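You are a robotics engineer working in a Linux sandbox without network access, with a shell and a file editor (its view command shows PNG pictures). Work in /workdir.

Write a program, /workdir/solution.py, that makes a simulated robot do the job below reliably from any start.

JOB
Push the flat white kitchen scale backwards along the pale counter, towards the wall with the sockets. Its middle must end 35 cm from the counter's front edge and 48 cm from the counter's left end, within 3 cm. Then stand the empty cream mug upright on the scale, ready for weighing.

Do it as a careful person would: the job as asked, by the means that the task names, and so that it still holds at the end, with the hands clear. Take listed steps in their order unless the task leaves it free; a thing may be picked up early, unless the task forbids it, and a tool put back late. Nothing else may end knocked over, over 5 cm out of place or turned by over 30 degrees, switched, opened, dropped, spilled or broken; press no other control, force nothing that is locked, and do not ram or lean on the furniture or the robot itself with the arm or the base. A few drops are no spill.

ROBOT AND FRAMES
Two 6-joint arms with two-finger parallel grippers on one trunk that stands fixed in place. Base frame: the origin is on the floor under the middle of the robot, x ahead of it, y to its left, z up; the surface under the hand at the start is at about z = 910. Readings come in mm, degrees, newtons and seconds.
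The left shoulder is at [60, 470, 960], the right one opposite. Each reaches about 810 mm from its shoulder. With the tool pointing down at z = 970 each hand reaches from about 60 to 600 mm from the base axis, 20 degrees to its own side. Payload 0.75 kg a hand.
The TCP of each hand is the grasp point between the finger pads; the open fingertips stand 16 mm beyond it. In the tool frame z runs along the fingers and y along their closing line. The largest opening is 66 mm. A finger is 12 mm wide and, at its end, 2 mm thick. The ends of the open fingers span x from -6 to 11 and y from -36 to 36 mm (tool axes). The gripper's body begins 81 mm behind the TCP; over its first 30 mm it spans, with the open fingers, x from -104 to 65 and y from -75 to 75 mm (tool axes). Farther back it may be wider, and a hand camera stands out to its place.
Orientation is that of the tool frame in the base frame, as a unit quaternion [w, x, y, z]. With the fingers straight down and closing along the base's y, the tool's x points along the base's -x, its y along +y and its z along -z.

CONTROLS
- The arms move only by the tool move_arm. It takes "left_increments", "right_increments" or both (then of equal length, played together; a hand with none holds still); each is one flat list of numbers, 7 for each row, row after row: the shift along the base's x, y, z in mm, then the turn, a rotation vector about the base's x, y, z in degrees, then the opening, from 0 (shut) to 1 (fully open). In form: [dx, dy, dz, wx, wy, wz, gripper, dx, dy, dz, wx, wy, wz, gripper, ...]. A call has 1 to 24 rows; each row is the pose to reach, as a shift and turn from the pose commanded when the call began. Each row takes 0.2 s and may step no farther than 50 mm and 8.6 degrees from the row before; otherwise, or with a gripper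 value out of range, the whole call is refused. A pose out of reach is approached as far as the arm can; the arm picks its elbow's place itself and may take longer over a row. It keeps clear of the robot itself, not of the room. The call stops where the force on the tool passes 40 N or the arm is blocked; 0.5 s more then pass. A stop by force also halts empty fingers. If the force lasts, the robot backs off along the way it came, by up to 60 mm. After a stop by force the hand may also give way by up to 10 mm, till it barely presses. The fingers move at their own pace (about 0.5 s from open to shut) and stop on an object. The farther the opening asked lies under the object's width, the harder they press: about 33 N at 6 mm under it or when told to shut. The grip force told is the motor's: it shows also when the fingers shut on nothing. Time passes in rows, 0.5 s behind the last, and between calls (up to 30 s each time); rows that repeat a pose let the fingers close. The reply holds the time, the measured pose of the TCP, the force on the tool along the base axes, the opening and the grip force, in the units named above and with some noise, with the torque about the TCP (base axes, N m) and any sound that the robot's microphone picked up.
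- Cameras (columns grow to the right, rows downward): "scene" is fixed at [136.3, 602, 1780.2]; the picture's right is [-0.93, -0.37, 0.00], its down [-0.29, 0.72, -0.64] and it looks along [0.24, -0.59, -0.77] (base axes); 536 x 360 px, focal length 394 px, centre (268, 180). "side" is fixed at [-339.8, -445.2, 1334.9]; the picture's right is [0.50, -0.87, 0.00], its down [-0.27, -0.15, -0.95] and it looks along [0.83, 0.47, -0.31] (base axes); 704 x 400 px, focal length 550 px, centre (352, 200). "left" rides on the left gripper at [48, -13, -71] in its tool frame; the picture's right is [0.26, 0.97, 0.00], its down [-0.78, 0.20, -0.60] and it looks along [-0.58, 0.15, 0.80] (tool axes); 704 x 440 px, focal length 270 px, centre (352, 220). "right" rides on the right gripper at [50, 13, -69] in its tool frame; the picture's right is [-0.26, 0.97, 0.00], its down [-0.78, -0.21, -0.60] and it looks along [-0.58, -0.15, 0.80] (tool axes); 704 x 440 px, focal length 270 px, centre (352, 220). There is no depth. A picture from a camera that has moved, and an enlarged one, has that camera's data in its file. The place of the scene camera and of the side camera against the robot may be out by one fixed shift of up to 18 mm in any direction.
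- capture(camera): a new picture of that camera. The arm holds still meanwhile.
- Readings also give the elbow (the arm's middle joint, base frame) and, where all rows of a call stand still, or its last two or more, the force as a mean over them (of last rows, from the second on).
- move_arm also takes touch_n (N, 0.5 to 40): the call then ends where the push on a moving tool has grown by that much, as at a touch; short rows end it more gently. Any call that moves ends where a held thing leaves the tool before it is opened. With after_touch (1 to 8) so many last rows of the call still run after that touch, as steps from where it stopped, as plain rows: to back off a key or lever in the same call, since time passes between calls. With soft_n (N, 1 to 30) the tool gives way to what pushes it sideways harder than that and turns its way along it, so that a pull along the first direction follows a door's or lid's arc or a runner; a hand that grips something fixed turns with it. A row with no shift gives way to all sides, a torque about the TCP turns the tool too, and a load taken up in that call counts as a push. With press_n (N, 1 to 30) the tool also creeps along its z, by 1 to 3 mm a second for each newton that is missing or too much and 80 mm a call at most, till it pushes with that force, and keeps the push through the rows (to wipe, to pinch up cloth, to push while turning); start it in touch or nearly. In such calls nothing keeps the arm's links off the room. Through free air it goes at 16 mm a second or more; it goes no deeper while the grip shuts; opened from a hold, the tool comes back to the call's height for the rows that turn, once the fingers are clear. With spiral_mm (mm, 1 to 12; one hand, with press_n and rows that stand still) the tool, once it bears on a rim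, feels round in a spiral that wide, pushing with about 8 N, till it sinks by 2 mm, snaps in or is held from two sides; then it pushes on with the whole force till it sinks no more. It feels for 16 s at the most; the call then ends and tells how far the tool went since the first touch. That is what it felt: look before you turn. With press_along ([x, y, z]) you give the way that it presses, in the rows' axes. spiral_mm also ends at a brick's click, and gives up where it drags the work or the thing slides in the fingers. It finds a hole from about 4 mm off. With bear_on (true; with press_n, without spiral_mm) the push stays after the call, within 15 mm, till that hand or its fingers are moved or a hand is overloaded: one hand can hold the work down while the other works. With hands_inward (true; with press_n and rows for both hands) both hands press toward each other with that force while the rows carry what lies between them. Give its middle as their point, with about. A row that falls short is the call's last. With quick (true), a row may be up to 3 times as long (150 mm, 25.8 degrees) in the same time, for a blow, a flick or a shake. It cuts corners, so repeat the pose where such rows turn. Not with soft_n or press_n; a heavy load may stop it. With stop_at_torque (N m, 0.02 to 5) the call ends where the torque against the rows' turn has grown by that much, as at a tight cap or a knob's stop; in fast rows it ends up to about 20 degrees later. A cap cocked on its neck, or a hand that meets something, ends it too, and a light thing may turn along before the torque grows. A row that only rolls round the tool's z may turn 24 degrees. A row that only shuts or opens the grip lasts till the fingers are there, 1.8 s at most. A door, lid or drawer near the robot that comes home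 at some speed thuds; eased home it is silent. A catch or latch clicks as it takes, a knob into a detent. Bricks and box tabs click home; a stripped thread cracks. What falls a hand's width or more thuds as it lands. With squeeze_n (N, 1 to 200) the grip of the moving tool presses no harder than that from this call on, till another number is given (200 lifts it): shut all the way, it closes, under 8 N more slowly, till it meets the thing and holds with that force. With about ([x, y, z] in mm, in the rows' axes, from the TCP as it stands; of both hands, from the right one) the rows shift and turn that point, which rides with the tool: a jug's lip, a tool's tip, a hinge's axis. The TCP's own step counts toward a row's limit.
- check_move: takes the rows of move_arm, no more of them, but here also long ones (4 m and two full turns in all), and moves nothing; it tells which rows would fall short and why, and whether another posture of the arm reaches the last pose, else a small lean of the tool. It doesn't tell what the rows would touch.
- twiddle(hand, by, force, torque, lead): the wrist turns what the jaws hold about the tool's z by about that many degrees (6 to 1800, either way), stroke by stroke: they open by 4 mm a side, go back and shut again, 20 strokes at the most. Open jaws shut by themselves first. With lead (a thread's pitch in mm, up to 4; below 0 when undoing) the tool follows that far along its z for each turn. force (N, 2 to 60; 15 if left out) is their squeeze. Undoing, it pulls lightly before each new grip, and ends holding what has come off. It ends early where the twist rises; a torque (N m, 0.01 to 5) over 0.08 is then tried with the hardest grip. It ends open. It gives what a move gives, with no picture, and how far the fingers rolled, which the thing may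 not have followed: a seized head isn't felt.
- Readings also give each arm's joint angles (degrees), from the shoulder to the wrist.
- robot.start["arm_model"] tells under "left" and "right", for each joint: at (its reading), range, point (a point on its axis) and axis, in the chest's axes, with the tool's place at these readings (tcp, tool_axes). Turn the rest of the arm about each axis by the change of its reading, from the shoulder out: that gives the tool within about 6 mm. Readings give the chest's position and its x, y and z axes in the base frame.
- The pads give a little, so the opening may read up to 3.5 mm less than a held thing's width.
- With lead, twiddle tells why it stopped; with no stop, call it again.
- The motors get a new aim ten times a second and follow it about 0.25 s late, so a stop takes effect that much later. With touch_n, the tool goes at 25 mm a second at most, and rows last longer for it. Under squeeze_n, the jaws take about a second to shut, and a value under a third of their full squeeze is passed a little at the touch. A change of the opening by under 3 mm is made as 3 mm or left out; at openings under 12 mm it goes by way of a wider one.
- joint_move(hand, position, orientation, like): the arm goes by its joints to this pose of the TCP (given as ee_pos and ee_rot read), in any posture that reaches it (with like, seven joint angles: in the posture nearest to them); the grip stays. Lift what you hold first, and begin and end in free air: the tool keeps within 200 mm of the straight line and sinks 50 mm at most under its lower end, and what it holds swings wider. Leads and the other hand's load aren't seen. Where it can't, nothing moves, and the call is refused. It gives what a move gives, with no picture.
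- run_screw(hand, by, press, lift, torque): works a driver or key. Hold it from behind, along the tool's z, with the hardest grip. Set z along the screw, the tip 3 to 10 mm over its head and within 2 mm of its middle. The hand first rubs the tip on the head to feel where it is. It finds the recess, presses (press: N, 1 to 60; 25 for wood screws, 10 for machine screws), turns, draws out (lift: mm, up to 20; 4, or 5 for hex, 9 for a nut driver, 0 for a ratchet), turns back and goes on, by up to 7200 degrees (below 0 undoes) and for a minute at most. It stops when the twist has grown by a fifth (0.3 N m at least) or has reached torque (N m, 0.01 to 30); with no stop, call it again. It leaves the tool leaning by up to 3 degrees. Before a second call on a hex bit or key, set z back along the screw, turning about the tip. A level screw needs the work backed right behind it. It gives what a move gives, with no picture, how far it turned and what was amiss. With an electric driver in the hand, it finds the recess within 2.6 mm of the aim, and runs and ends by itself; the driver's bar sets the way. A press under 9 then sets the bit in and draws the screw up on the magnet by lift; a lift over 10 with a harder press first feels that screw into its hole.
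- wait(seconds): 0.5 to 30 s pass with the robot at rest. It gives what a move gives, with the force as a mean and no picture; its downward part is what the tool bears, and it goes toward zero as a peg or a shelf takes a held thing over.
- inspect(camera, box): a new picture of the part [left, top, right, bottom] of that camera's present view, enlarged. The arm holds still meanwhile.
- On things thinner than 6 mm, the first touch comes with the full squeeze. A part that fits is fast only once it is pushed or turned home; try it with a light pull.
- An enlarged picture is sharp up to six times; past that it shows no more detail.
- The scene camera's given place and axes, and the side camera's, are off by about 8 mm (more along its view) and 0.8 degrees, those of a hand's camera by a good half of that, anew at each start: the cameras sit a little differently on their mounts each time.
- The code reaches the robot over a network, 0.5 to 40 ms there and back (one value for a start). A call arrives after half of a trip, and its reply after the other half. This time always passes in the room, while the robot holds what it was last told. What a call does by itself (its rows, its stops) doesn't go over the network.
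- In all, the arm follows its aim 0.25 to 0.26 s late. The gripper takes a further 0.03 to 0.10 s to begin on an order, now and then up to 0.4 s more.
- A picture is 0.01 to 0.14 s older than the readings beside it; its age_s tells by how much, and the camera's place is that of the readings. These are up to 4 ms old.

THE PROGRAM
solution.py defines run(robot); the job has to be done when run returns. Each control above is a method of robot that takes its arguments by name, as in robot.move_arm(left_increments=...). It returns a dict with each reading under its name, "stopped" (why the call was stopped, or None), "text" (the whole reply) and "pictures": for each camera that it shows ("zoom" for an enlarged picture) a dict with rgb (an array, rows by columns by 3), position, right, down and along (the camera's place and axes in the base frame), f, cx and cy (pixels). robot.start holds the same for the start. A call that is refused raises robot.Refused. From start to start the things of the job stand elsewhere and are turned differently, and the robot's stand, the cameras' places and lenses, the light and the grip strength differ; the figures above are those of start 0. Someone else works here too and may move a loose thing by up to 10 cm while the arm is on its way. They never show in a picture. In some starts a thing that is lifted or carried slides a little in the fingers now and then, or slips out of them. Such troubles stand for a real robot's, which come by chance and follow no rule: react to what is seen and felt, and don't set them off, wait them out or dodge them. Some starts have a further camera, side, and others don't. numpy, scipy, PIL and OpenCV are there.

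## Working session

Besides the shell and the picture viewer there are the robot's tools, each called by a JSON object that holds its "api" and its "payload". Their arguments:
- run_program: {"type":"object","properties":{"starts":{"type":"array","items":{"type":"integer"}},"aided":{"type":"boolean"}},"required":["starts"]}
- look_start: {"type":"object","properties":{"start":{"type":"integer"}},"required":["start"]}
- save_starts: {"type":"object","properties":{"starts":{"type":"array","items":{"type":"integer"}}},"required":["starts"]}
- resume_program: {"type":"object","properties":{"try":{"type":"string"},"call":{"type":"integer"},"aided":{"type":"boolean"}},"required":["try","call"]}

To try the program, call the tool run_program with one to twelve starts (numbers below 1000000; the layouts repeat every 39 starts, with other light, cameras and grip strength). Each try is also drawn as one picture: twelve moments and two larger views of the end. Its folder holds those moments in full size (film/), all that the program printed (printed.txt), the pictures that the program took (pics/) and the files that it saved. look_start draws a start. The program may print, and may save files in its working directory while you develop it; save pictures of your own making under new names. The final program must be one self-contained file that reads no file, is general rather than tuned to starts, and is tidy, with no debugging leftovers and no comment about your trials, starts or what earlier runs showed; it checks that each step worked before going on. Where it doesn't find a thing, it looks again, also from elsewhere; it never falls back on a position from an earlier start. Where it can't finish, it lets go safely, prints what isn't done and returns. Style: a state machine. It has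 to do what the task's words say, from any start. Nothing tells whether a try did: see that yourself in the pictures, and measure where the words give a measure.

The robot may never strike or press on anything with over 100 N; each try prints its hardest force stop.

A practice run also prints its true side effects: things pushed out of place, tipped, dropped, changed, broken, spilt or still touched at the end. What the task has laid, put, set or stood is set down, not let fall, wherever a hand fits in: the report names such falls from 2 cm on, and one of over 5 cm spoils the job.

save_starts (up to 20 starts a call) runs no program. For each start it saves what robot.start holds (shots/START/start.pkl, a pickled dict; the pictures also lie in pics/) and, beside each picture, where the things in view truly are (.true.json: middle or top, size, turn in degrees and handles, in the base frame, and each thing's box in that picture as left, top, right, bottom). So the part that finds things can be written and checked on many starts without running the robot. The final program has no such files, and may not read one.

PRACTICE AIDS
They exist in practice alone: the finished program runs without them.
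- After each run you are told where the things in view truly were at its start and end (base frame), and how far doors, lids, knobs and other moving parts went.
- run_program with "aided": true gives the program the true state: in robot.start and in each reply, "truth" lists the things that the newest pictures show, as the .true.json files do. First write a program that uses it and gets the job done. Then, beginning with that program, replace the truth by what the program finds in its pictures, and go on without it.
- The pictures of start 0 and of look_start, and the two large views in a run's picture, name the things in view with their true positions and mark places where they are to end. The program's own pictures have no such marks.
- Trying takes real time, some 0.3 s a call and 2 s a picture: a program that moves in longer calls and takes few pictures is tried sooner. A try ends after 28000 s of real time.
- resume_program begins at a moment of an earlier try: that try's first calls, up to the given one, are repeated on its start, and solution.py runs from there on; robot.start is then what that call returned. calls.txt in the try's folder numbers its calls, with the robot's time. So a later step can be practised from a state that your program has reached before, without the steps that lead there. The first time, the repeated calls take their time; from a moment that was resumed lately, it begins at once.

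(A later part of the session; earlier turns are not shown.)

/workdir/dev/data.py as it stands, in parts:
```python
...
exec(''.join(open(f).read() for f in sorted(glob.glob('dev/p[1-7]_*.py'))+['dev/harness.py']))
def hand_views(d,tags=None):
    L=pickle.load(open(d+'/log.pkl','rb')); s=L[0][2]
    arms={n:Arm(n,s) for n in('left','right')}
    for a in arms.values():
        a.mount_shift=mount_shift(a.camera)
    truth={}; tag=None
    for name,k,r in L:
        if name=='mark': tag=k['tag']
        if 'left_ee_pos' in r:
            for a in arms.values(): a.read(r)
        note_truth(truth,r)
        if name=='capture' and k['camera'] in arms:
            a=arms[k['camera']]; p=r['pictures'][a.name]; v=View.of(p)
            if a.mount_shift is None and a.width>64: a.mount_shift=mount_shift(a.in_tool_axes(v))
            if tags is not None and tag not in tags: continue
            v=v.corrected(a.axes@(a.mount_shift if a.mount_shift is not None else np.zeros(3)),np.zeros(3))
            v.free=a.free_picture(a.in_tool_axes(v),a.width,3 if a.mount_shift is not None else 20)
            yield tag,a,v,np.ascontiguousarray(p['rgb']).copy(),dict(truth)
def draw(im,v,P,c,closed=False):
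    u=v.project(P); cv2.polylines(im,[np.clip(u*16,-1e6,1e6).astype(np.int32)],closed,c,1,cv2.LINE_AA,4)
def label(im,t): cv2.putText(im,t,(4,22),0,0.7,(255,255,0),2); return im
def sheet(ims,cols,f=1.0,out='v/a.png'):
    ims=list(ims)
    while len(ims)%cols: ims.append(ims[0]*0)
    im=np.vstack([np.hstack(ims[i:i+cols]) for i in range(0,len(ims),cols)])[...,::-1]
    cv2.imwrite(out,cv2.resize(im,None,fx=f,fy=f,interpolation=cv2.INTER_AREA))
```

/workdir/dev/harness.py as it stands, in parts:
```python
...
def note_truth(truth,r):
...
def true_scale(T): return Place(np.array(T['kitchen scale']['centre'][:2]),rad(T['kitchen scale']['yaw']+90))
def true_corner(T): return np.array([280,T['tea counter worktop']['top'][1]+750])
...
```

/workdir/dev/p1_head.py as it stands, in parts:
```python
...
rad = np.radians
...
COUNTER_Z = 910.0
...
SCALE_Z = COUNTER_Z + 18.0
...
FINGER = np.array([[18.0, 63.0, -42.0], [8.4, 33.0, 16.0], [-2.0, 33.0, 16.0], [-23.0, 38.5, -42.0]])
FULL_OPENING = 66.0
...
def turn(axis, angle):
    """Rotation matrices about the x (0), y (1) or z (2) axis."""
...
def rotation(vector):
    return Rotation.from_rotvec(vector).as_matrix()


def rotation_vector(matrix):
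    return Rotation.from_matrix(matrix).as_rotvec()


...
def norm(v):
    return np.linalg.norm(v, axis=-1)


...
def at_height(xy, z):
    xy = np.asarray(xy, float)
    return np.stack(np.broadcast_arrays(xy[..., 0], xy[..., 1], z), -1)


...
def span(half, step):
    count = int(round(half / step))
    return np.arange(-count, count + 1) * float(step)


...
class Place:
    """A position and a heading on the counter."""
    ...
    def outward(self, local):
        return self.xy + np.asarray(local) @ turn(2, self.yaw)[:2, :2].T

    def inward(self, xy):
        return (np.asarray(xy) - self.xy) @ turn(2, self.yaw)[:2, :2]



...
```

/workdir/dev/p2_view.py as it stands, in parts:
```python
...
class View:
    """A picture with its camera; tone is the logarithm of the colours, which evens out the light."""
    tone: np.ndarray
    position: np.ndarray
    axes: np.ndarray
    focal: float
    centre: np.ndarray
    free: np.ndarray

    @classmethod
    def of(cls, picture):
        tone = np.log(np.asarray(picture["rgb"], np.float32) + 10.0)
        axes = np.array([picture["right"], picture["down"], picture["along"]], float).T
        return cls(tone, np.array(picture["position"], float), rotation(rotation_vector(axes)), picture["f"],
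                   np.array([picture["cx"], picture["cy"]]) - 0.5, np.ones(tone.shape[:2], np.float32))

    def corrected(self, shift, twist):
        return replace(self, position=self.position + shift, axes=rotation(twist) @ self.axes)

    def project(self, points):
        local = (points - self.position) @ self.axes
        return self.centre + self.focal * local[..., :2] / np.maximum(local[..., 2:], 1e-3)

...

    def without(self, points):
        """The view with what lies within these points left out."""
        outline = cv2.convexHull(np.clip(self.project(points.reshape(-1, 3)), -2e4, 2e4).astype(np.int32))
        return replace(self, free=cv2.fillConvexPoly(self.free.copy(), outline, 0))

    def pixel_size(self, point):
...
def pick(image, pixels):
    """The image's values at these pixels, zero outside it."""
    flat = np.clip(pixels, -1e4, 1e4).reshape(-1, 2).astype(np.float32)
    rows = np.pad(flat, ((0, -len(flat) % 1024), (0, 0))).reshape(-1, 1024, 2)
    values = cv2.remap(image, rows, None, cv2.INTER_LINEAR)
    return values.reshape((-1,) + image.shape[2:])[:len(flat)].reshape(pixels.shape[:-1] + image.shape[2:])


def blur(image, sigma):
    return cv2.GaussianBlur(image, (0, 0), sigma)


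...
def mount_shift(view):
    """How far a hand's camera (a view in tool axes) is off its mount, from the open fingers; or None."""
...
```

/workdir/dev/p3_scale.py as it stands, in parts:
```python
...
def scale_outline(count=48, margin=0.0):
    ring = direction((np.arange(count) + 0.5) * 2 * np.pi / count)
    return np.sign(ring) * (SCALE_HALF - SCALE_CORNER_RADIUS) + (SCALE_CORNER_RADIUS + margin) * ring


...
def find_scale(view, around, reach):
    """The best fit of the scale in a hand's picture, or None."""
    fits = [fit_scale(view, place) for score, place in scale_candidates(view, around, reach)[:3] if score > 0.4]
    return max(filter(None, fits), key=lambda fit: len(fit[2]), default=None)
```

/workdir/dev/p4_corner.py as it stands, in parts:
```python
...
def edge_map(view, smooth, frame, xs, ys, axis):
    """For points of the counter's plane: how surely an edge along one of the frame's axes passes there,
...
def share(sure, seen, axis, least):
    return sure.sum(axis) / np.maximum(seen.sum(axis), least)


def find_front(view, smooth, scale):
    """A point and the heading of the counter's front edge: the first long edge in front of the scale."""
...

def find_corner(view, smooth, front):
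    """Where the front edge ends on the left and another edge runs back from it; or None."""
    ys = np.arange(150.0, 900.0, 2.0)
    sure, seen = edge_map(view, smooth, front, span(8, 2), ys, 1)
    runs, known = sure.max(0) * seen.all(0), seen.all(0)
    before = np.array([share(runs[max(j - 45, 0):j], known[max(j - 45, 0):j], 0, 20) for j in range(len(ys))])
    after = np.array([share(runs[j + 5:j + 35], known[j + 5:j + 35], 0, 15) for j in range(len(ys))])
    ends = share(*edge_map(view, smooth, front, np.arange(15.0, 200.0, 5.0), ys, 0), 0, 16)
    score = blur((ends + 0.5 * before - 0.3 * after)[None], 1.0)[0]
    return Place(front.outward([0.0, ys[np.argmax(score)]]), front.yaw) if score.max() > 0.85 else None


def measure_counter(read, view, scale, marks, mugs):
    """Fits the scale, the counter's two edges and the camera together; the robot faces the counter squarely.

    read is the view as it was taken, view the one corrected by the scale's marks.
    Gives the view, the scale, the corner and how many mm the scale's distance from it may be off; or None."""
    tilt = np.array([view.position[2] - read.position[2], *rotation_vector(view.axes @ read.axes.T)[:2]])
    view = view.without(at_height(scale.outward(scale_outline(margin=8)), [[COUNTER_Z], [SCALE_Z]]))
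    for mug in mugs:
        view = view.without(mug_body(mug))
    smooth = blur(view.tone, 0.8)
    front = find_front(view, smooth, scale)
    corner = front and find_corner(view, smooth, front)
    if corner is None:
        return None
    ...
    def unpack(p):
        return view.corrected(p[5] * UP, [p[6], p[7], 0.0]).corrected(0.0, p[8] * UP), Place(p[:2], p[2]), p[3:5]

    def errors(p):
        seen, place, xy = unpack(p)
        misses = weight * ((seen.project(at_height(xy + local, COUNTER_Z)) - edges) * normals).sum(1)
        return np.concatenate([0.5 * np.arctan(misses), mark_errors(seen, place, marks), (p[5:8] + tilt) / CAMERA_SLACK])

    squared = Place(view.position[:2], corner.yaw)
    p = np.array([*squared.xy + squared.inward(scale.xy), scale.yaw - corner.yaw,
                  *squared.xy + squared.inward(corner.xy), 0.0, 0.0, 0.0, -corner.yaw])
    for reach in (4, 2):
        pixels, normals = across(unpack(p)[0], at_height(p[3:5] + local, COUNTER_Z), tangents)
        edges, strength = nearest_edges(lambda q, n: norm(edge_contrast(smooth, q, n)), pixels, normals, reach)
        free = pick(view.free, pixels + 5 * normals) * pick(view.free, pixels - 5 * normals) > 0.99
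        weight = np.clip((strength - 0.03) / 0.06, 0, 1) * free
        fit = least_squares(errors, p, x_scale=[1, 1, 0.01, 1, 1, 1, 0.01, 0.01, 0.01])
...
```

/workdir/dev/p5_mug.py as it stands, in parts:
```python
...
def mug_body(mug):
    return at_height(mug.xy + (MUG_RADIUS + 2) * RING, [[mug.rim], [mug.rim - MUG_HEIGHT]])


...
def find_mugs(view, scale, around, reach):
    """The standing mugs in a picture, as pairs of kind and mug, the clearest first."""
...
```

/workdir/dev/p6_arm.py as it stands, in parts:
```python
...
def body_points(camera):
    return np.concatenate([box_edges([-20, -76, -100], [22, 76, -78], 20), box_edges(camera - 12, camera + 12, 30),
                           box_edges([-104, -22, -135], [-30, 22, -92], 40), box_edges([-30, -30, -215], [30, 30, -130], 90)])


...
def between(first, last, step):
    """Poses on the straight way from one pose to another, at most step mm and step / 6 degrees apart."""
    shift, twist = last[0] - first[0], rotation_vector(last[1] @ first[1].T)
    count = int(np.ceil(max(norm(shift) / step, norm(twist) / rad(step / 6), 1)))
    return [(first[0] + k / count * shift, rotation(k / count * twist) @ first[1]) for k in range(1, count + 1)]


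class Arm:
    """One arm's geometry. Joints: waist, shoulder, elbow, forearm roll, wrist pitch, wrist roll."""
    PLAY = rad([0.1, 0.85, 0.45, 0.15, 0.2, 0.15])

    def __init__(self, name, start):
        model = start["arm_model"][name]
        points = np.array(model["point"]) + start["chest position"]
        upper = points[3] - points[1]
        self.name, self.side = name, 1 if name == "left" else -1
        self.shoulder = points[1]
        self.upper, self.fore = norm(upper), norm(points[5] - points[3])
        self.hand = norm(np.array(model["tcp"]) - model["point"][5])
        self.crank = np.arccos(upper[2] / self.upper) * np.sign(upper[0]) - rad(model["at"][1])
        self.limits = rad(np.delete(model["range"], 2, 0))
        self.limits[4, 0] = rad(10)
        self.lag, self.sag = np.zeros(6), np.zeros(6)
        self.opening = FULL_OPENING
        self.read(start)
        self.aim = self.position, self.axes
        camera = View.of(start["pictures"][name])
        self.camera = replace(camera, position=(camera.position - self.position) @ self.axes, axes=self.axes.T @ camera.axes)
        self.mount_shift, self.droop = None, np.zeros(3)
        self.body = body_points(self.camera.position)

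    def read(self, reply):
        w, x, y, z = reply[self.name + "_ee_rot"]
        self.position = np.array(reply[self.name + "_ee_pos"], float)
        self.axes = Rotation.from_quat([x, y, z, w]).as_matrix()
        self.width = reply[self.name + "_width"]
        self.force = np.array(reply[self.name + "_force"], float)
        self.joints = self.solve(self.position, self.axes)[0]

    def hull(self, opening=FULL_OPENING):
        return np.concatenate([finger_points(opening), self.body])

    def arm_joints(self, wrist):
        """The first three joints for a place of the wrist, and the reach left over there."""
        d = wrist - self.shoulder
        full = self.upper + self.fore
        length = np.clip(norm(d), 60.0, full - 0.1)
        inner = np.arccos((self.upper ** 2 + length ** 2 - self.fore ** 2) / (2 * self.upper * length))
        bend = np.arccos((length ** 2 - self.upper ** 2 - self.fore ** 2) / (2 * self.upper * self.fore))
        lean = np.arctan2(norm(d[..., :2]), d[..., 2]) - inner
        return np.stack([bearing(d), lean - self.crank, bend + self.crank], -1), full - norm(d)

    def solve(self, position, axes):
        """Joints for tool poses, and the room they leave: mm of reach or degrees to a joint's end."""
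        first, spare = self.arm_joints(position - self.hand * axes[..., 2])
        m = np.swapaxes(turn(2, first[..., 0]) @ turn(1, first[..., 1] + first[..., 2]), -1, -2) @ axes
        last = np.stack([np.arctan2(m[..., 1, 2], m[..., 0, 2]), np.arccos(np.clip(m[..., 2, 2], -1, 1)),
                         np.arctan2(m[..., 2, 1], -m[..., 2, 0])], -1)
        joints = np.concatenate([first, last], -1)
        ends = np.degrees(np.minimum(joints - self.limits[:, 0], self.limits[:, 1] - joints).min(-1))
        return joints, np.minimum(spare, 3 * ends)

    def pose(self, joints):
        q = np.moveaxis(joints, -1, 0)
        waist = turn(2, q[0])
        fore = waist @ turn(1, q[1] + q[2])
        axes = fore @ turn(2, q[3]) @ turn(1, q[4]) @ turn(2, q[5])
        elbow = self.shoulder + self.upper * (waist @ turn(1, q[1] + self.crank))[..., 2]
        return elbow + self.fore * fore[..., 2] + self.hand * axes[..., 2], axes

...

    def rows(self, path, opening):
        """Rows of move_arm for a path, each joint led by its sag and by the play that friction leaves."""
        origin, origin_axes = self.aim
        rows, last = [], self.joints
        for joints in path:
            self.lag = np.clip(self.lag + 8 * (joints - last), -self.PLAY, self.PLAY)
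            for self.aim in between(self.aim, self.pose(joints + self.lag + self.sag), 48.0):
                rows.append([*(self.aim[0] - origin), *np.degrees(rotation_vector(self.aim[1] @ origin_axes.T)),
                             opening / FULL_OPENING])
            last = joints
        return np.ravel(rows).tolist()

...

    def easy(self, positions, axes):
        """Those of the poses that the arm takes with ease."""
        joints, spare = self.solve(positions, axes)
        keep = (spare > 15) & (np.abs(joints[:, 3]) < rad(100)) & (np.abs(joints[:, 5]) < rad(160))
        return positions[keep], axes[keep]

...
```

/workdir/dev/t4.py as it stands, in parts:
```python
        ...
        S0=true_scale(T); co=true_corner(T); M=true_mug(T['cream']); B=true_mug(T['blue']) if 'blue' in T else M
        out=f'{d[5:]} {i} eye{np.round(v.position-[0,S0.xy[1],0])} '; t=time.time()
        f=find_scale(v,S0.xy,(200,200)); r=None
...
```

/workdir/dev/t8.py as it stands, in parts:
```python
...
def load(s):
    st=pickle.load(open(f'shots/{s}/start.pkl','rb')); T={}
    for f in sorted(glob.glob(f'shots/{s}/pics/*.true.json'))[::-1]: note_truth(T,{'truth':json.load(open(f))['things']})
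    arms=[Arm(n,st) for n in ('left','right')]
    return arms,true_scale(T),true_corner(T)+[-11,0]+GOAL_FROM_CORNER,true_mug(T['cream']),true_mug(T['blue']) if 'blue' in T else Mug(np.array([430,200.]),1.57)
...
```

View /workdir/v/a.png

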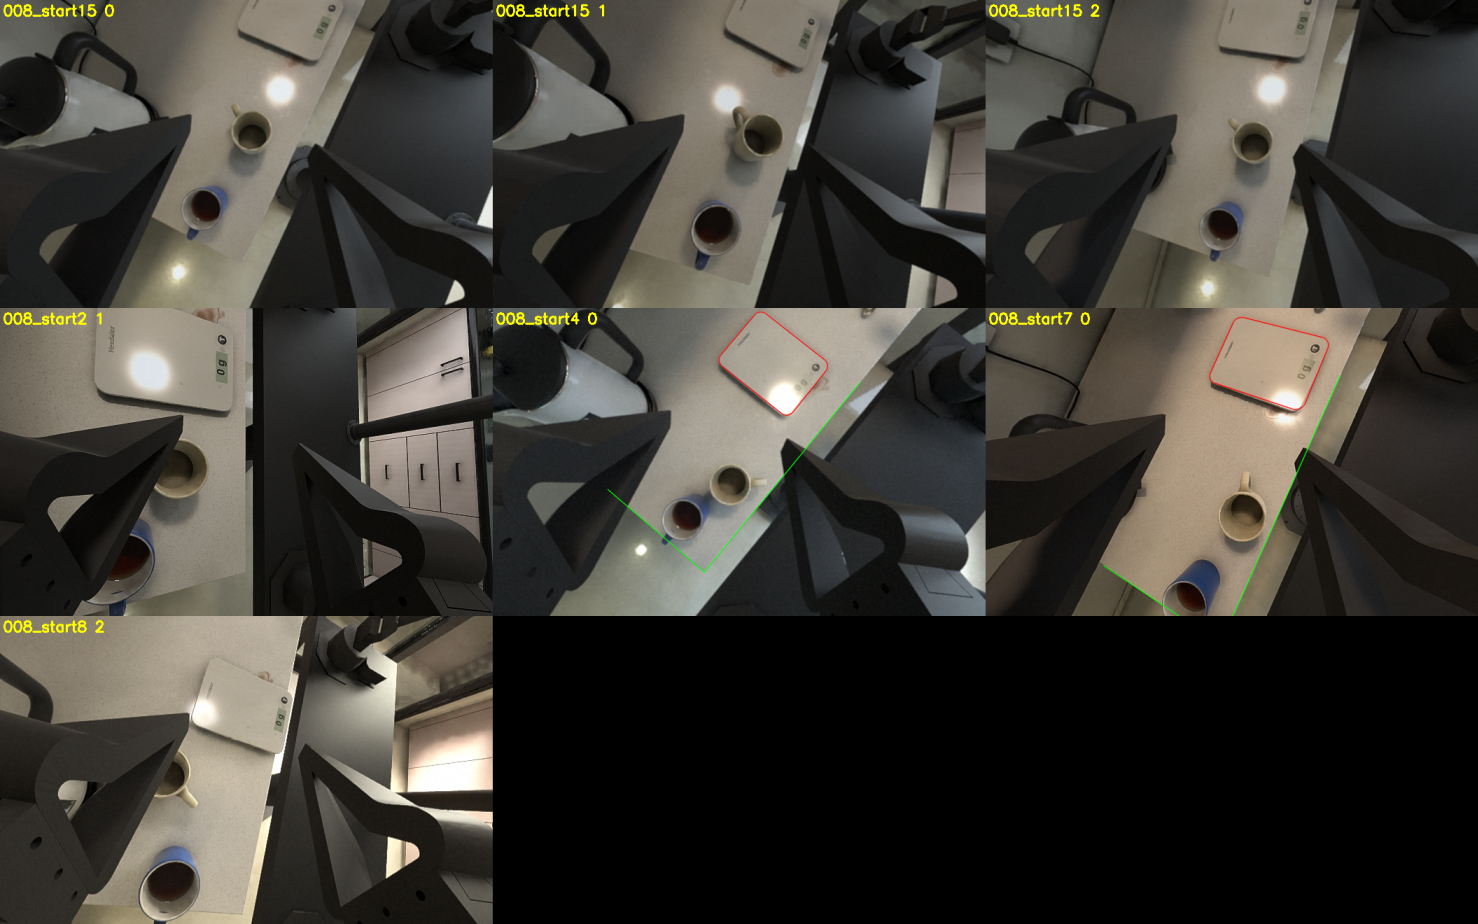

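View /workdir/v/b.png

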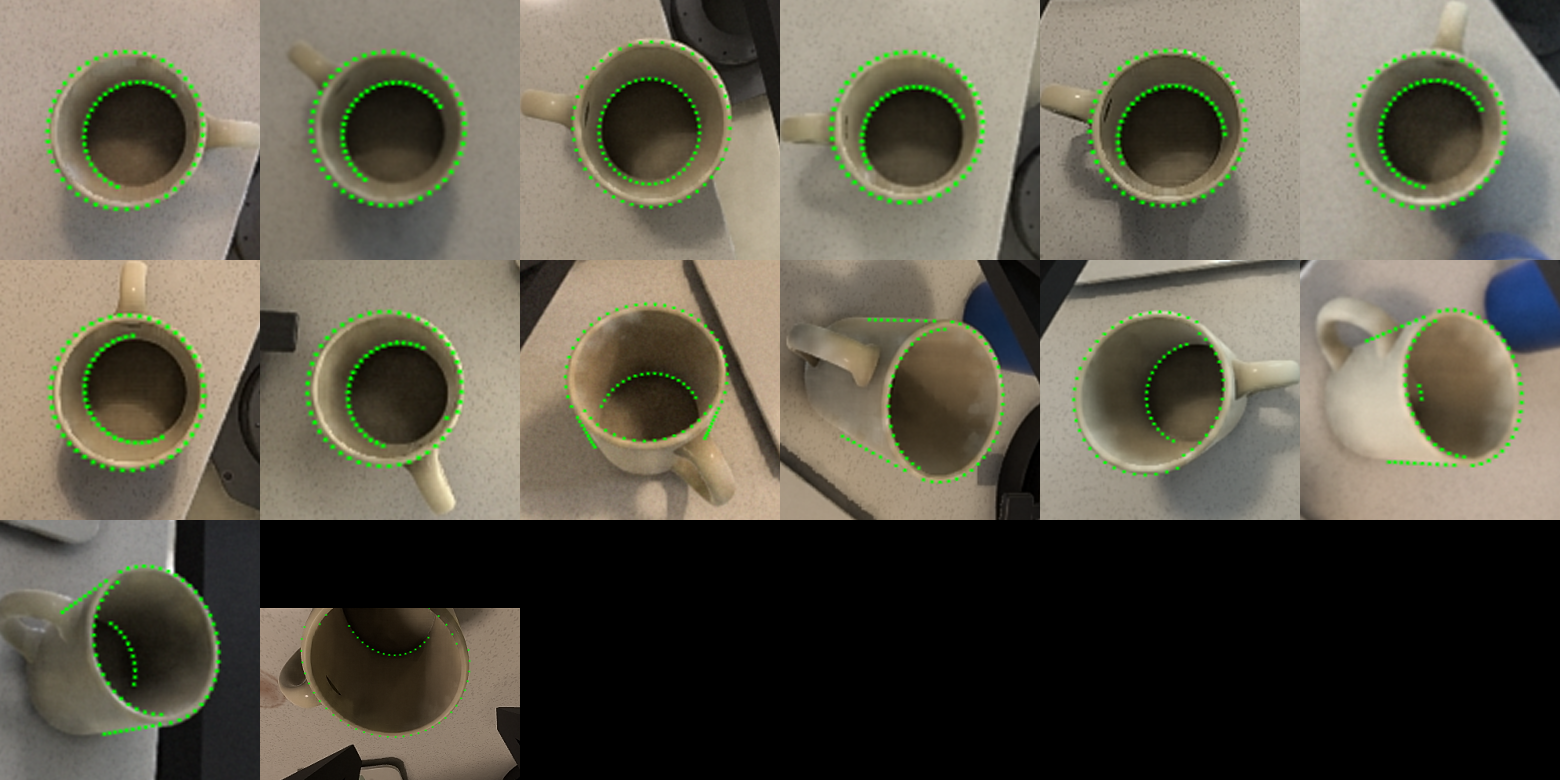

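```bash
cd /workdir; cat > dev/t10.py <<'EOF'
exec(open('dev/data.py').read())
for d in sys.argv[1:]:
    for i,(tag,a,v,im,T) in enumerate(hand_views(d)):
        S0=true_scale(T)
        f=find_scale(v,S0.xy,(150,150))
        if not f or len(f[2])<4: continue
        v2,S,m=f
        # true pose of the camera from the marks
        R=turn(2,S0.yaw-S.yaw); pos=at_height(S0.xy,0)+R@(v2.position-at_height(S.xy,0)); W=R@v2.axes@v.axes.T
        tcp=pos+W@(a.position-v.position)
        w=np.degrees(rotation_vector(W))
        print(d[5:],a.name[0],tag[:4],'q',np.round(np.degrees(a.joints)),'world',w,'tool',w@a.axes,'tcp',tcp-a.position,'h',round(v.position[2]-928))
EOF
python3 dev/t10.py runs/008* runs/006* runs/007*
```

```text
008_start12 l surv q [ -53.   11.   39.   -5.   88. -156.] world [-2.8  1.8 -1.2] tool [-2.4  2.3 -1.1] tcp [-4.3  6.8  5.2] h 442
008_start12 l surv q [ -28.   15.   48.  -38.   84. -146.] world [-3.9  1.9 -0.9] tool [-3.   3.  -1.3] tcp [7.5 9.8 8.1] h 391
008_start12 l surv q [ -44.   13.   44.  -34.   90. -136.] world [-3.3  1.7 -0.5] tool [-1.1  3.5 -0.7] tcp [-7.  10.2  7.5] h 416
008_start12 l mug q [ -60.   24.   42.  -10.   65. -155.] world [-2.6  2.5 -0.4] tool [-2.   2.2 -2.2] tcp [-1.4  6.3  6.6] h 354
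008_start17 l surv q [ -35.  -10.   61.   10.   88. -158.] world [-2.6  1.7  3.6] tool [-0.2 -0.7 -4.7] tcp [-11.    5.1  -6.4] h 462
008_start17 l surv q [   3.    4.   38.  -29.   99. -135.] world [-2.4  1.7  2.8] tool [-0.   0.1 -4.1] tcp [-17.4   5.2  -2.4] h 489
008_start17 l surv q [ 20. -22.  96. -55.  99. -81.] world [-2.2  2.9  1.5] tool [-0.3  1.3 -3.7] tcp [-4.5  2.7 -0.1] h 372
008_start19 l surv q [ -57.   15.   37.   -1.   79. -159.] world [-2.2 -0.7 -1.1] tool [-0.3  2.5  0.3] tcp [-10.4   7.2   4.7] h 447
008_start19 l surv q [ -29.    9.   60.  -45.   81. -129.] world [-3.7 -1.  -0.2] tool [0.2 3.7 0.9] tcp [ 1.3 12.6  7.7] h 396
008_start19 l surv q [ -48.    8.   37.  -12.   88. -152.] world [-2.4 -1.2 -1.4] tool [-0.3  2.9  1. ] tcp [-10.    9.    5.2] h 493
008_start19 l mug q [ -54.   19.   44.  -20.   75. -145.] world [-3.  -0.6 -0.6] tool [0.2 3.  0.5] tcp [-7.2  7.3  6.7] h 383
008_start2 l surv q [ -46.    7.   41.    9.   97. -160.] world [ 2.3 10.  -3.9] tool [-9.3 -5.8  1.3] tcp [70.5 -2.  -4.8] h 459
008_start2 l surv q [ -27.   24.   45.  -48.  102. -128.] world [ 1.1  2.  -2.2] tool [-2.9 -1.3 -0.1] tcp [5.9 8.6 3.5] h 342
008_start2 l surv q [  -9.   13.   45.  -49.  108. -131.] world [ 1.   1.9 -2.4] tool [-2.8 -1.5  0.3] tcp [5.2 7.3 3.1] h 428
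008_start2 l mug q [ -26.   13.   61.  -48.   88. -106.] world [ 1.1  3.1 -2. ] tool [-3.7 -0.1 -1.3] tcp [10.2  6.6  4.2] h 364
008_start4 l surv q [ -31.   -7.   55.  -32.   88. -142.] world [-2.4  0.5  5.9] tool [ 4.2  1.6 -4.5] tcp [-30.7   1.1  -4.8] h 506
008_start4 l surv q [ -16.   14.   48.  -55.   96. -126.] world [0.4 3.6 4.3] tool [ 1.5  0.1 -5.4] tcp [-0.4  3.9  1.1] h 423
008_start7 l surv q [ -40.   12.   39.  -20.   89. -139.] world [-0.4 -3.2 -2.4] tool [0.9 1.3 3.7] tcp [-6.7  4.5  3. ] h 435
008_start7 l surv q [ -30.  -10.   88.  -23.   62. -159.] world [-0.  -2.6 -2.4] tool [-0.5  1.3  3.3] tcp [0.6 6.5 3.1] h 335
008_start7 l mug q [ -54.    1.   68.   -6.   68. -153.] world [-0.  -2.2 -3.1] tool [-0.3  1.2  3.6] tcp [-1.2  2.4  3.3] h 370
008_start8 l surv q [ -37.    7.   38.  -16.  102. -136.] world [-2.3  0.2 -1.1] tool [-0.6  2.5  0.3] tcp [-5.1  7.2  5.8] h 467
008_start8 l surv q [ -52.   18.   38.  -13.   94. -141.] world [-2.5  0.1 -0.5] tool [0.  2.5 0.1] tcp [-8.8  7.1  4.5] h 390
008_start8 l surv q [ -28.   20.   44.  -41.   92. -135.] world [-2.5  7.6  0.6] tool [-5.2  2.1 -5.8] tcp [34.1  8.7 -7.1] h 374
006_start14 l over q [-79.  23.  74.  23.  79. -83.] world [-0.3 -2.7  0.3] tool [ 0.2 -2.7 -0.4] tcp [ 1.2 -0.5 -0. ] h 107
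```

```bash
cd /workdir; cat > dev/t11.py <<'EOF'
exec(open('dev/data.py').read())
ims=[]
for d,j in (('runs/008_start19',1),('runs/008_start2',0)):
    for i,(tag,a,v,im,T) in enumerate(hand_views(d,['survey'])):
        if i!=j: continue
        S0=true_scale(T); v2,S,m=find_scale(v,S0.xy,(200,200))
        mugs=find_mugs(v2,S,np.array([430,S.xy[1]+250]),(190,420))
        v2,S,C,sg=measure_counter(v,v2,S,m,[x for k,x in mugs])
        draw(im,v2,at_height(S.outward(scale_outline()),SCALE_Z),(255,0,0),True); draw(im,v2,at_height(C+np.array([[0,-600],[0,0],[300,0]]),COUNTER_Z),(0,255,0))
        for p in m.values(): cv2.circle(im,tuple((p*16).astype(int)),16,(255,0,255),-1,cv2.LINE_AA,4)
        ims.append(im)
sheet(ims,2,1.1)
EOF
python3 dev/t11.py
```

```text
(no output)
```

View /workdir/v/a.png

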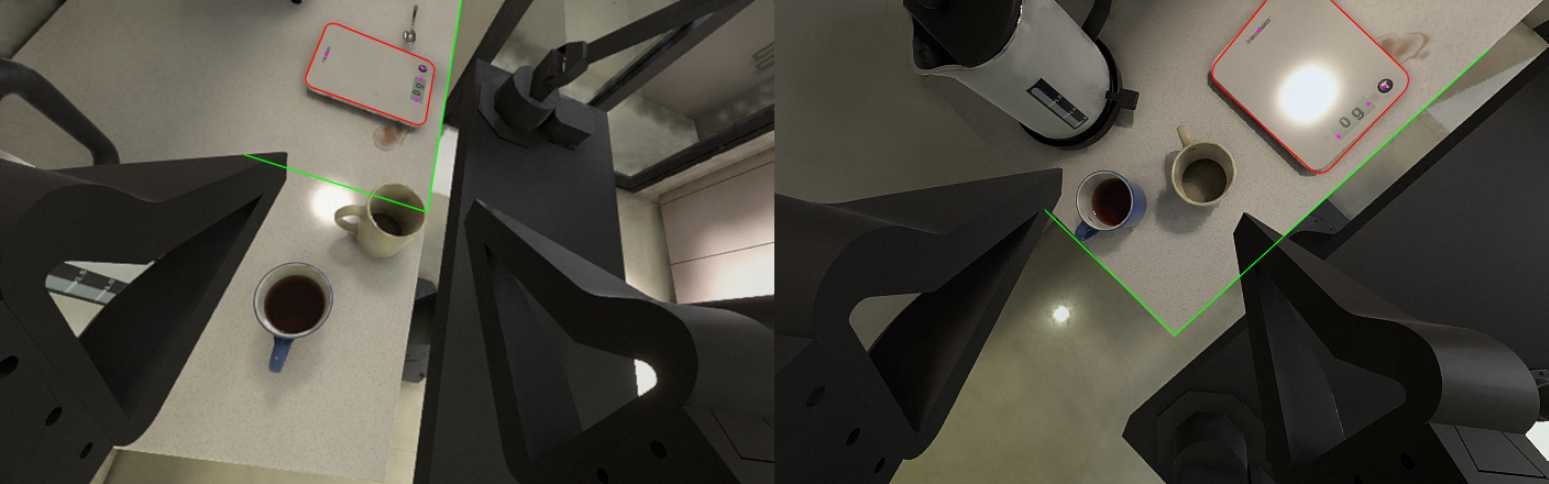

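```bash
cd /workdir; python3 - <<'EOF'
import re
def sub(f,a,b):
    s=open(f).read(); assert s.count(a)==1,(f,a,s.count(a)); open(f,'w').write(s.replace(a,b))
# view with a pivot
sub('dev/p2_view.py','''    """A picture with its camera; tone is the logarithm of the colours, which evens out the light."""
    tone: np.ndarray
    position: np.ndarray
''','''    """A picture with its camera. tone is the logarithm of the colours, which evens out the light;
    free is one where the picture may be used; pivot is the wrist, about which the camera's errors turn it."""
    tone: np.ndarray
    position: np.ndarray
    pivot: np.ndarray
''')
sub('dev/p2_view.py','''        return cls(tone, np.array(picture["position"], float), rotation(rotation_vector(axes)), picture["f"],
''','''        position = np.array(picture["position"], float)
        return cls(tone, position, position, rotation(rotation_vector(axes)), picture["f"],
''')
sub('dev/p2_view.py','''        return replace(self, position=self.position + shift, axes=rotation(twist) @ self.axes)
''','''        turned, pivot = rotation(twist), self.pivot + shift
        return replace(self, position=pivot + turned @ (self.position - self.pivot), pivot=pivot, axes=turned @ self.axes)
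''')
sub('dev/p4_corner.py','view.position[2] - read.position[2]','view.pivot[2] - read.pivot[2]')
sub('dev/p4_corner.py','Place(view.position[:2], corner.yaw)','Place(view.pivot[:2], corner.yaw)')
sub('dev/p4_corner.py','''def find_corner(view, smooth, front):
    """Where the front edge ends on the left and another edge runs back from it; or None."""''','''def find_corner(view, smooth, front, mugs):
    """Where the front edge ends, to the left of the mugs, and another edge runs back from it; or None."""''')
sub('dev/p4_corner.py','''share(runs[j + 5:j + 35], known[j + 5:j + 35], 0, 15)''','''share(runs[j + 5:j + 85], known[j + 5:j + 85], 0, 25)''')
sub('dev/p4_corner.py','''    score = blur((ends + 0.5 * before - 0.3 * after)[None], 1.0)[0]
''','''    score = blur((ends + 0.5 * before - 0.5 * after)[None], 1.0)[0]
    score[ys < max((front.inward(mug.xy)[1] + 15 for mug in mugs), default=0)] = 0
''')
sub('dev/p4_corner.py','find_corner(view, smooth, front)\n    if','find_corner(view, smooth, front, mugs)\n    if')
sub('dev/p1_head.py','''[:2, :2]



@dataclass''','''[:2, :2]


@dataclass''')

s=open('dev/p6_arm.py').read()
a=s.index('class Arm:'); b=s.index('    def hull(')
s=s[:a]+'''class Arm:
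    """One arm's geometry and state. Joints: waist, shoulder, elbow, forearm roll, wrist pitch, wrist roll.

    Its joints and poses are the true ones, as far as they are known: the readings plus the error seen in pictures."""
    PLAY = rad([0.1, 0.85, 0.45, 0.15, 0.2, 0.15])

    def __init__(self, name, start):
        model = start["arm_model"][name]
        points = np.array(model["point"]) + start["chest position"]
        upper = points[3] - points[1]
        self.name, self.side = name, 1 if name == "left" else -1
        self.shoulder = points[1]
        self.upper, self.fore = norm(upper), norm(points[5] - points[3])
        self.hand = norm(np.array(model["tcp"]) - model["point"][5])
        self.crank = np.arccos(upper[2] / self.upper) * np.sign(upper[0]) - rad(model["at"][1])
        self.limits = rad(np.delete(model["range"], 2, 0))
        self.limits[4, 0] = rad(10)
        self.error, self.lag, self.sag = np.zeros((3, 6))
        self.opening, self.calibrated = FULL_OPENING, False
        self.read(start)
        self.aim = self.reading
        camera = View.of(start["pictures"][name])
        self.camera = replace(camera, position=(camera.position - self.position) @ self.axes, axes=self.axes.T @ camera.axes)
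        self.body = body_points(self.camera.position)
        self.view(start["pictures"][name])

    def read(self, reply):
        w, x, y, z = reply[self.name + "_ee_rot"]
        self.reading = np.array(reply[self.name + "_ee_pos"], float), Rotation.from_quat([x, y, z, w]).as_matrix()
        self.width = reply[self.name + "_width"]
        self.joints = self.solve(*self.reading)[0] + self.error
        self.position, self.axes = self.pose(self.joints)

    def view(self, picture):
        """A picture of this hand's camera, placed by the arm's pose. The first good one sets the camera's mount."""
        camera = replace(self.camera, tone=View.of(picture).tone)
        shift = None if self.calibrated or self.width < FULL_OPENING - 2 else mount_shift(camera)
        if shift is not None:
            self.camera, self.calibrated = replace(camera, position=camera.position + shift), True
        return replace(camera, position=self.position + self.axes @ self.camera.position, axes=self.axes @ camera.axes,
                       pivot=self.position - self.hand * self.axes[:, 2],
                       free=self.free_picture(self.width, 3 if self.calibrated else 20))

    def trust(self, view):
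        """Learns the joints' errors from a view of the present pose that was corrected by what it shows."""
        self.axes = view.axes @ self.camera.axes.T
        self.position = view.position - self.axes @ self.camera.position
        self.joints = self.solve(self.position, self.axes)[0]
        self.error = self.joints - self.solve(*self.reading)[0]

'''+s[b:]
s=s.replace('''        ends = np.degrees(np.minimum(joints - self.limits[:, 0], self.limits[:, 1] - joints).min(-1))
''','''        read = joints - self.error
        ends = np.degrees(np.minimum(read - self.limits[:, 0], self.limits[:, 1] - read).min(-1))
''')
a=s.index('    def rows('); b=s.index('    def easy(')
s=s[:a]+'''    def aims(self, path):
        """The poses to command for a path, each joint led by its sag and by the play that friction leaves."""
        aims, last = [self.aim], self.joints
        for joints in path:
            self.lag = np.clip(self.lag + 8 * (joints - last), -self.PLAY, self.PLAY)
            aims += between(aims[-1], self.pose(joints - self.error + self.lag + self.sag), 48.0)
            last = joints
        return aims[1:]

    def rows(self, aims):
        """The flat rows of one move_arm call."""
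        (origin, origin_axes), self.aim = self.aim, aims[-1]
        return [float(number) for position, axes in aims for number in
                (*(position - origin), *np.degrees(rotation_vector(axes @ origin_axes.T)), self.opening / FULL_OPENING)]

    def learn_sag(self):
        self.sag = self.solve(*self.aim)[0] - self.solve(*self.reading)[0] - self.lag

    def free_picture(self, opening, slack):
        """One where the camera's picture isn't covered by the fingers."""
        free = np.ones(self.camera.free.shape, np.uint8)
        for side in (1, -1):
            finger = FINGER + [0, (opening - FULL_OPENING) / 2, 0]
            points = np.concatenate([finger, finger[[0, 0, 3, 3]] + [[4, 0, -4], [0, 0, -25], [-2, 0, -6], [5, 0, -50]]])
            cv2.fillConvexPoly(free, self.camera.outline(points * [1, side, 1]), 0)
        return cv2.erode(free, np.ones((2 * slack + 1,) * 2, np.uint8)).astype(np.float32)

    def margins(self, positions, axes, points):
        """By how many degrees these points would lie clear of the fingers and the picture's border, for each pose."""
        camera = self.camera
        free = np.pad(self.free_picture(self.width, 0)[1:-1, 1:-1], 1).astype(np.uint8)
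        pixels = camera.project((points - positions[:, None]) @ axes)
        stretch = (1 + (norm(pixels - camera.centre) / camera.focal) ** 2) ** 0.8
        return np.degrees(pick(cv2.distanceTransform(free, cv2.DIST_L2, 3), pixels) / camera.focal / stretch)

'''+s[b:]
open('dev/p6_arm.py','w').write(s)
sub('dev/p2_view.py','''    def without(self, points):
        """The view with what lies within these points left out."""
        outline = cv2.convexHull(np.clip(self.project(points.reshape(-1, 3)), -2e4, 2e4).astype(np.int32))
        return replace(self, free=cv2.fillConvexPoly(self.free.copy(), outline, 0))
''','''    def outline(self, points):
        return cv2.convexHull(np.clip(self.project(points.reshape(-1, 3)), -2e4, 2e4).astype(np.int32))

    def without(self, points):
        """The view with what lies within these points left out."""
        return replace(self, free=cv2.fillConvexPoly(self.free.copy(), self.outline(points), 0))
''')
s=open('dev/data.py').read()
a=s.index('def hand_views'); b=s.index('def draw')
s=s[:a]+'''def hand_views(d,tags=None):
    L=pickle.load(open(d+'/log.pkl','rb')); s=L[0][2]
    arms={n:Arm(n,s) for n in('left','right')}
    truth={}; tag=None
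    for name,k,r in L:
        if name=='mark':
            tag=k['tag']
            for n,e in k.get('errors',{}).items(): arms[n].error=e
        if 'left_ee_pos' in r:
            for a in arms.values(): a.read(r)
        note_truth(truth,r)
        if name=='capture' and k['camera'] in arms:
            a=arms[k['camera']]; p=r['pictures'][a.name]; v=a.view(p)
            if tags is not None and tag not in tags: continue
            yield tag,a,v,np.ascontiguousarray(p['rgb']).copy(),dict(truth)
'''+s[b:]
open('dev/data.py','w').write(s)
EOF
python3 dev/t4.py runs/008* | cut -c1-120; sed -n 1,40p runs/006_start0/calls.txt | cut -c1-200; python3 - <<'EOF'
import pickle
L=pickle.load(open('/workdir/runs/006_start0/log.pkl','rb'))
for n,k,r in L[1:3]:
    print(n,list(r.keys()),list(r.get('pictures',{})), r.get('text','')[:600])
EOF
```

```text
008_start12 0 eye[ 329.  358. 1370.] n4 S[ -4.3 -13.5] 0.3 rel[11.  -4.1] s2.8  c[-1.  1.]hNone o[3. 4.]h3 1.1
008_start12 1 eye[ 452.  427. 1319.] n4  o[-2.  6.]h0 c[-1.  2.]h1 1.2
008_start12 2 eye[ 330.  354. 1344.] n4 S[ -4.6 -14.4] 0.2 rel[11.1 -4.4] s2.8  c[-1.  2.]hNone o[-1.  6.]h-3 1.0
008_start15 0 eye[ 333.  384. 1373.] NO SCALE 0.5
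008_start15 1 eye[ 456.  439. 1325.] NO SCALE 0.6
008_start15 2 eye[ 341.  370. 1374.] NO SCALE 0.6
008_start17 0 eye[ 367.  234. 1390.] n4  o[19.  6.]h-3 0.6
008_start17 1 eye[ 445.  360. 1416.] n4 S[12.2 -7. ] -0.5 rel[10.4 -1.5] s2.8  o[-2.  2.]h3 0.9
008_start17 2 eye[ 323.  375. 1300.] n4 S[ 0.2 -6. ] -0.0 rel[12.1 -0.6] s2.6  o[-2.  3.]hNone c[-1.  2.]hNone 1.0
008_start19 0 eye[ 322.  362. 1375.] n4 S[  4.  -12.7] -0.0 rel[11.5 -2.7] s3.3  c[0. 3.]h0 o[-1.  4.]h0 1.0
008_start19 1 eye[ 412.  470. 1324.] n4 S[  2.6 -16.7] 0.5 rel[11.1 -4.4] s2.5  c[-0.  3.]h0 o[-1.  5.]h0 0.9
008_start19 2 eye[ 316.  438. 1421.] n4 S[  4.8 -14.3] 0.1 rel[11.6 -3.6] s2.6  c[1. 3.]h0 o[-2.  5.]h0 1.2
008_start2 0 eye[ 364.  227. 1387.] n4 S[-64.4  -6.8] 3.6 rel[10.6  5.9] s2.2  c[11. -0.]h0 o[ 7. -2.]h3 1.2
008_start2 1 eye[ 443.  198. 1270.] n4  c[-7.  3.]hNone o[-13.   7.]hNone 1.1
008_start2 2 eye[ 448.  346. 1356.] n4  c[-5.  1.]h3 1.0
008_start4 0 eye[ 360.  246. 1365.] n3 S[-2.5 -9. ] 1.4 rel[12.2  2.2] s3.7  c[0. 3.]hNone o[-2.  4.]h0 0.7
008_start4 1 eye[ 312.  362. 1434.] n4 S[29.5 -3.8] -1.3 rel[12.7 -1.7] s2.3  c[-6.  3.]hNone o[-5.  5.]h0 1.0
008_start4 2 eye[ 445.  369. 1351.] n4 S[10.2 -4.4] 0.6 rel[12.2 -2.9] s2.1  c[-3.  3.]h0 o[-4.  6.]h0 0.9
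008_start7 0 eye[ 321.  245. 1318.] n3 S[-10.  -13.9] 2.1 rel[11.  10.5] s5.6  c[2. 3.]h3 o[0. 0.]hNone 0.8
008_start7 1 eye[ 373.  347. 1363.] n4 S[ 4.8 -5.5] 0.2 rel[11.  -2.3] s3.0  c[1. 3.]h3 o[-1.  5.]h0 1.1
008_start7 2 eye[ 407.  451. 1263.] n4 S[ 3.  -8.3] 0.4 rel[11. -3.] s2.5  o[-1.  5.]h0 c[-1.  4.]h3 1.1
008_start8 0 eye[ 347.  262. 1395.] n4 S[ -2.6 -11.5] 0.1 rel[11.1 -1. ] s2.4  c[1. 1.]h-1 1.0
008_start8 1 eye[ 328.  129. 1318.] n4 S[  0.7 -10.5] -0.1 rel[11.2  1.9] s5.1  o[1. 5.]h0 1.0
008_start8 2 eye[ 454.  229. 1302.] n4  o[12.  0.]hNone 1.1
1 2.0 s move_arm
2 3.6 s move_arm
3 4.9 s move_arm
4 4.9 s capture
5 5.0 s capture
6 6.3 s move_arm
7 7.2 s move_arm
8 7.3 s capture
9 7.3 s capture
10 9.0 s move_arm
11 9.0 s capture
12 9.1 s capture
13 10.3 s move_arm
14 10.3 s capture
15 10.4 s capture
16 13.6 s move_arm
17 13.6 s capture
18 13.6 s capture
19 14.6 s move_arm
20 15.9 s move_arm
21 15.9 s capture
22 15.9 s capture
23 17.9 s move_arm
24 22.7 s move_arm
25 22.7 s capture
26 22.7 s capture
27 23.7 s move_arm
28 24.8 s move_arm
29 25.7 s move_arm
30 25.8 s capture
31 25.8 s capture
32 27.1 s move_arm
33 27.1 s capture
34 27.2 s capture
35 28.7 s move_arm
36 28.7 s capture
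37 28.8 s capture
38 31.1 s move_arm
39 31.1 s capture
40 31.2 s capture
move_arm ['stopped', 'text', 'clock', 'left_ee_pos', 'left_ee_rot', 'left_force', 'left_moment', 'left_width', 'left_grip_force', 'left_joint angles', 'left_elbow', 'right_ee_pos', 'right_ee_rot', 'right_force', 'right_moment', 'right_width', 'right_grip_force', 'right_joint angles', 'right_elbow', "left joints allow a turn about the tool's z of", 'chest position', 'chest axes', 'truth', 'pictures'] [] clock: 2.0
left_ee_pos: [271.8, 478.6, 1130.1]
left_ee_rot: [0.088, 0.003, 0.996, -0.003]
left_force: [10.7, -1.2, 11.8]
left_moment: [0.06, 0.42, 0.05]
left_width: 66.0
left_grip_force: 0.1
left_joint angles: [-3.2, -32.6, 0.0, 106.7, 1.0, 95.9, -3.4]
left_elbow: [-51.1, 463.9, 1245.1]
right_ee_pos: [358.0, -325.9, 1132.3]
right_ee_rot: [-0.005, -0.001, 1.0, -0.002]
right_force: [1.2, 0.3, 2.9]
right_moment: [-0.05, 0.21, 0.03]
right_width: 66.0
right_grip_force: 0.0
right_joint angles: [25.8, -3.5, 0.0, 80.2, 0.1, 104.0, 25.7]
right_elbow: [97.0, -452.1, 1262.9]
left joints allow a turn abou
move_arm ['stopped', 'text', 'clock', 'left_ee_pos', 'left_ee_rot', 'left_force', 'left_moment', 'left_width', 'left_grip_force', 'left_joint angles', 'left_elbow', 'right_ee_pos', 'right_ee_rot', 'right_force', 'right_moment', 'right_width', 'right_grip_force', 'right_joint angles', 'right_elbow', "right joints allow a turn about the tool's z of", 'chest position', 'chest axes', 'truth', 'pictures'] [] clock: 3.6
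left_ee_pos: [271.8, 478.6, 1130.1]
left_ee_rot: [0.088, 0.003, 0.996, -0.003]
left_force: [11.0, -1.4, 10.4]
left_moment: [0.04, 0.42, 0.04]
left_width: 66.0
left_grip_force: 0.1
left_joint angles: [-3.2, -32.6, 0.0, 106.7, 1.0, 95.9, -3.4]
left_elbow: [-51.1, 463.9, 1245.1]
right_ee_pos: [356.5, -317.4, 1042.8]
right_ee_rot: [0.085, -0.106, 0.991, 0.005]
right_force: [12.3, 5.0, 6.1]
right_moment: [-0.09, 0.4, -0.03]
right_width: 66.0
right_grip_force: 0.0
right_joint angles: [29.2, -10.8, 0.0, 105.8, -3.3, 75.8, 17.6]
right_elbow: [62.0, -469.2, 1266.0]
right joints allow a turn 
```

```bash
cd /workdir; cat > dev/t12.py <<'EOF'
exec(open('dev/data.py').read())
ims=[]
for d in sys.argv[1:]:
    for i,(tag,a,v,im,T) in enumerate(hand_views(d,['survey'])):
        if a.name!='left': continue
        S0=true_scale(T); co=true_corner(T); f=find_scale(v,S0.xy,(200,200))
        if not f: continue
        view,scale,m=f
        mugs=[x for k,x in find_mugs(view,scale,np.array([430,scale.xy[1]+250]),(190,420))]
        view = view.without(at_height(scale.outward(scale_outline(margin=8)), [[COUNTER_Z], [SCALE_Z]]))
        for mug in mugs: view = view.without(mug_body(mug))
        smooth = blur(view.tone, 0.8); front = find_front(view, smooth, scale)
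        if front is None: print(d,i,'no front'); continue
        ys = np.arange(150.0, 900.0, 2.0)
        sure, seen = edge_map(view, smooth, front, span(8, 2), ys, 1)
        runs, known = sure.max(0) * seen.all(0), seen.all(0)
        before = np.array([share(runs[max(j - 45, 0):j], known[max(j - 45, 0):j], 0, 20) for j in range(len(ys))])
        after = np.array([share(runs[j + 5:j + 35], known[j + 5:j + 35], 0, 15) for j in range(len(ys))])
        aft2 = np.array([share(runs[j + 5:j + 85], known[j + 5:j + 85], 0, 25) for j in range(len(ys))])
        ends = share(*edge_map(view, smooth, front, np.arange(15.0, 200.0, 5.0), ys, 0), 0, 16)
        sc=blur((ends+.5*before)[None],1.0)[0]; near=np.abs(ys-(co[1]-S0.xy[1]))<25
        j=np.argmax(sc*near); k=np.argmax(sc*(np.abs(ys-ys[j])>30))
        print(d[5:],i,'true',[round(float(x[j]),2) for x in (ends,before,after,aft2,sc)],'false',ys[k]-ys[j],[round(float(x[k]),2) for x in (ends,before,after,aft2,sc)])
        if aft2[j]>0.5 or ends[j]<.6:
            draw(im,view,at_height(front.outward([[-12,0],[-12,900]]),COUNTER_Z),(0,255,0)); ims.append(label(im,f'{d[5:]} {i}'))
sheet(ims[:9],3,.7)
EOF
python3 dev/t12.py runs/008*
```

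```text
008_start12 0 true [0.98, 1.0, 0.08, 0.07, 1.39] false -380.0 [0.34, 1.0, 1.0, 1.0, 0.84]
008_start12 1 true [0.31, 0.57, 0.57, 0.39, 0.58] false -90.0 [0.44, 1.0, 0.6, 0.51, 0.88]
008_start12 2 true [0.91, 1.0, 0.02, 0.01, 1.33] false -362.0 [0.31, 1.0, 1.0, 1.0, 0.8]
008_start17 0 true [0.51, 1.0, 0.38, 0.22, 0.93] false -222.0 [0.28, 1.0, 1.0, 1.0, 0.76]
008_start17 1 true [0.89, 1.0, 0.02, 0.01, 1.21] false -338.0 [0.65, 0.0, 0.0, 0.99, 0.65]
008_start17 2 true [0.91, 0.89, 0.0, 0.0, 1.24] false -228.0 [0.21, 1.0, 1.0, 0.91, 0.7]
008_start19 0 true [0.82, 1.0, 0.0, 0.0, 1.21] false -300.0 [0.48, 0.8, 1.0, 1.0, 0.8]
008_start19 1 true [0.99, 0.53, 0.0, 0.0, 1.01] false -378.0 [0.81, 0.96, 0.2, 1.0, 1.24]
008_start19 2 true [1.0, 1.0, 0.0, 0.0, 1.41] false -304.0 [0.44, 0.9, 1.0, 1.0, 0.89]
008_start2 0 true [1.0, 1.0, 0.03, 0.08, 1.44] false -80.0 [0.09, 1.0, 1.0, 0.49, 0.56]
008_start2 1 true [0.47, 1.0, 1.0, 1.0, 0.92] false 94.0 [0.4, 1.0, 0.53, 0.32, 0.88]
008_start2 2 true [0.76, 1.0, 1.0, 1.0, 1.23] false -126.0 [0.35, 1.0, 1.0, 1.0, 0.84]
008_start4 0 true [0.8, 0.85, 0.08, 0.04, 1.13] false -116.0 [0.14, 0.94, 0.86, 0.64, 0.59]
008_start4 1 true [1.0, 0.99, 0.07, 0.07, 1.39] false -266.0 [0.37, 1.0, 1.0, 1.0, 0.85]
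008_start4 2 true [0.86, 1.0, 0.04, 0.03, 1.35] false -302.0 [0.21, 1.0, 0.87, 1.0, 0.7]
008_start7 0 true [0.62, 0.65, 0.0, 0.0, 0.93] false -174.0 [0.35, 1.0, 1.0, 1.0, 0.83]
008_start7 1 true [0.84, 1.0, 0.06, 0.03, 1.27] false -182.0 [0.36, 1.0, 1.0, 1.0, 0.84]
008_start7 2 true [1.0, 1.0, 0.0, 0.0, 1.33] false -184.0 [0.38, 1.0, 1.0, 1.0, 0.84]
008_start8 0 true [1.0, 1.0, 0.12, 0.11, 1.41] false -80.0 [0.01, 1.0, 1.0, 0.57, 0.51]
008_start8 1 true [0.92, 1.0, 0.0, 0.01, 1.27] false -168.0 [0.23, 1.0, 1.0, 1.0, 0.71]
008_start8 2 true [0.48, 1.0, 0.4, 0.24, 0.93] false -214.0 [0.17, 1.0, 1.0, 1.0, 0.65]
```

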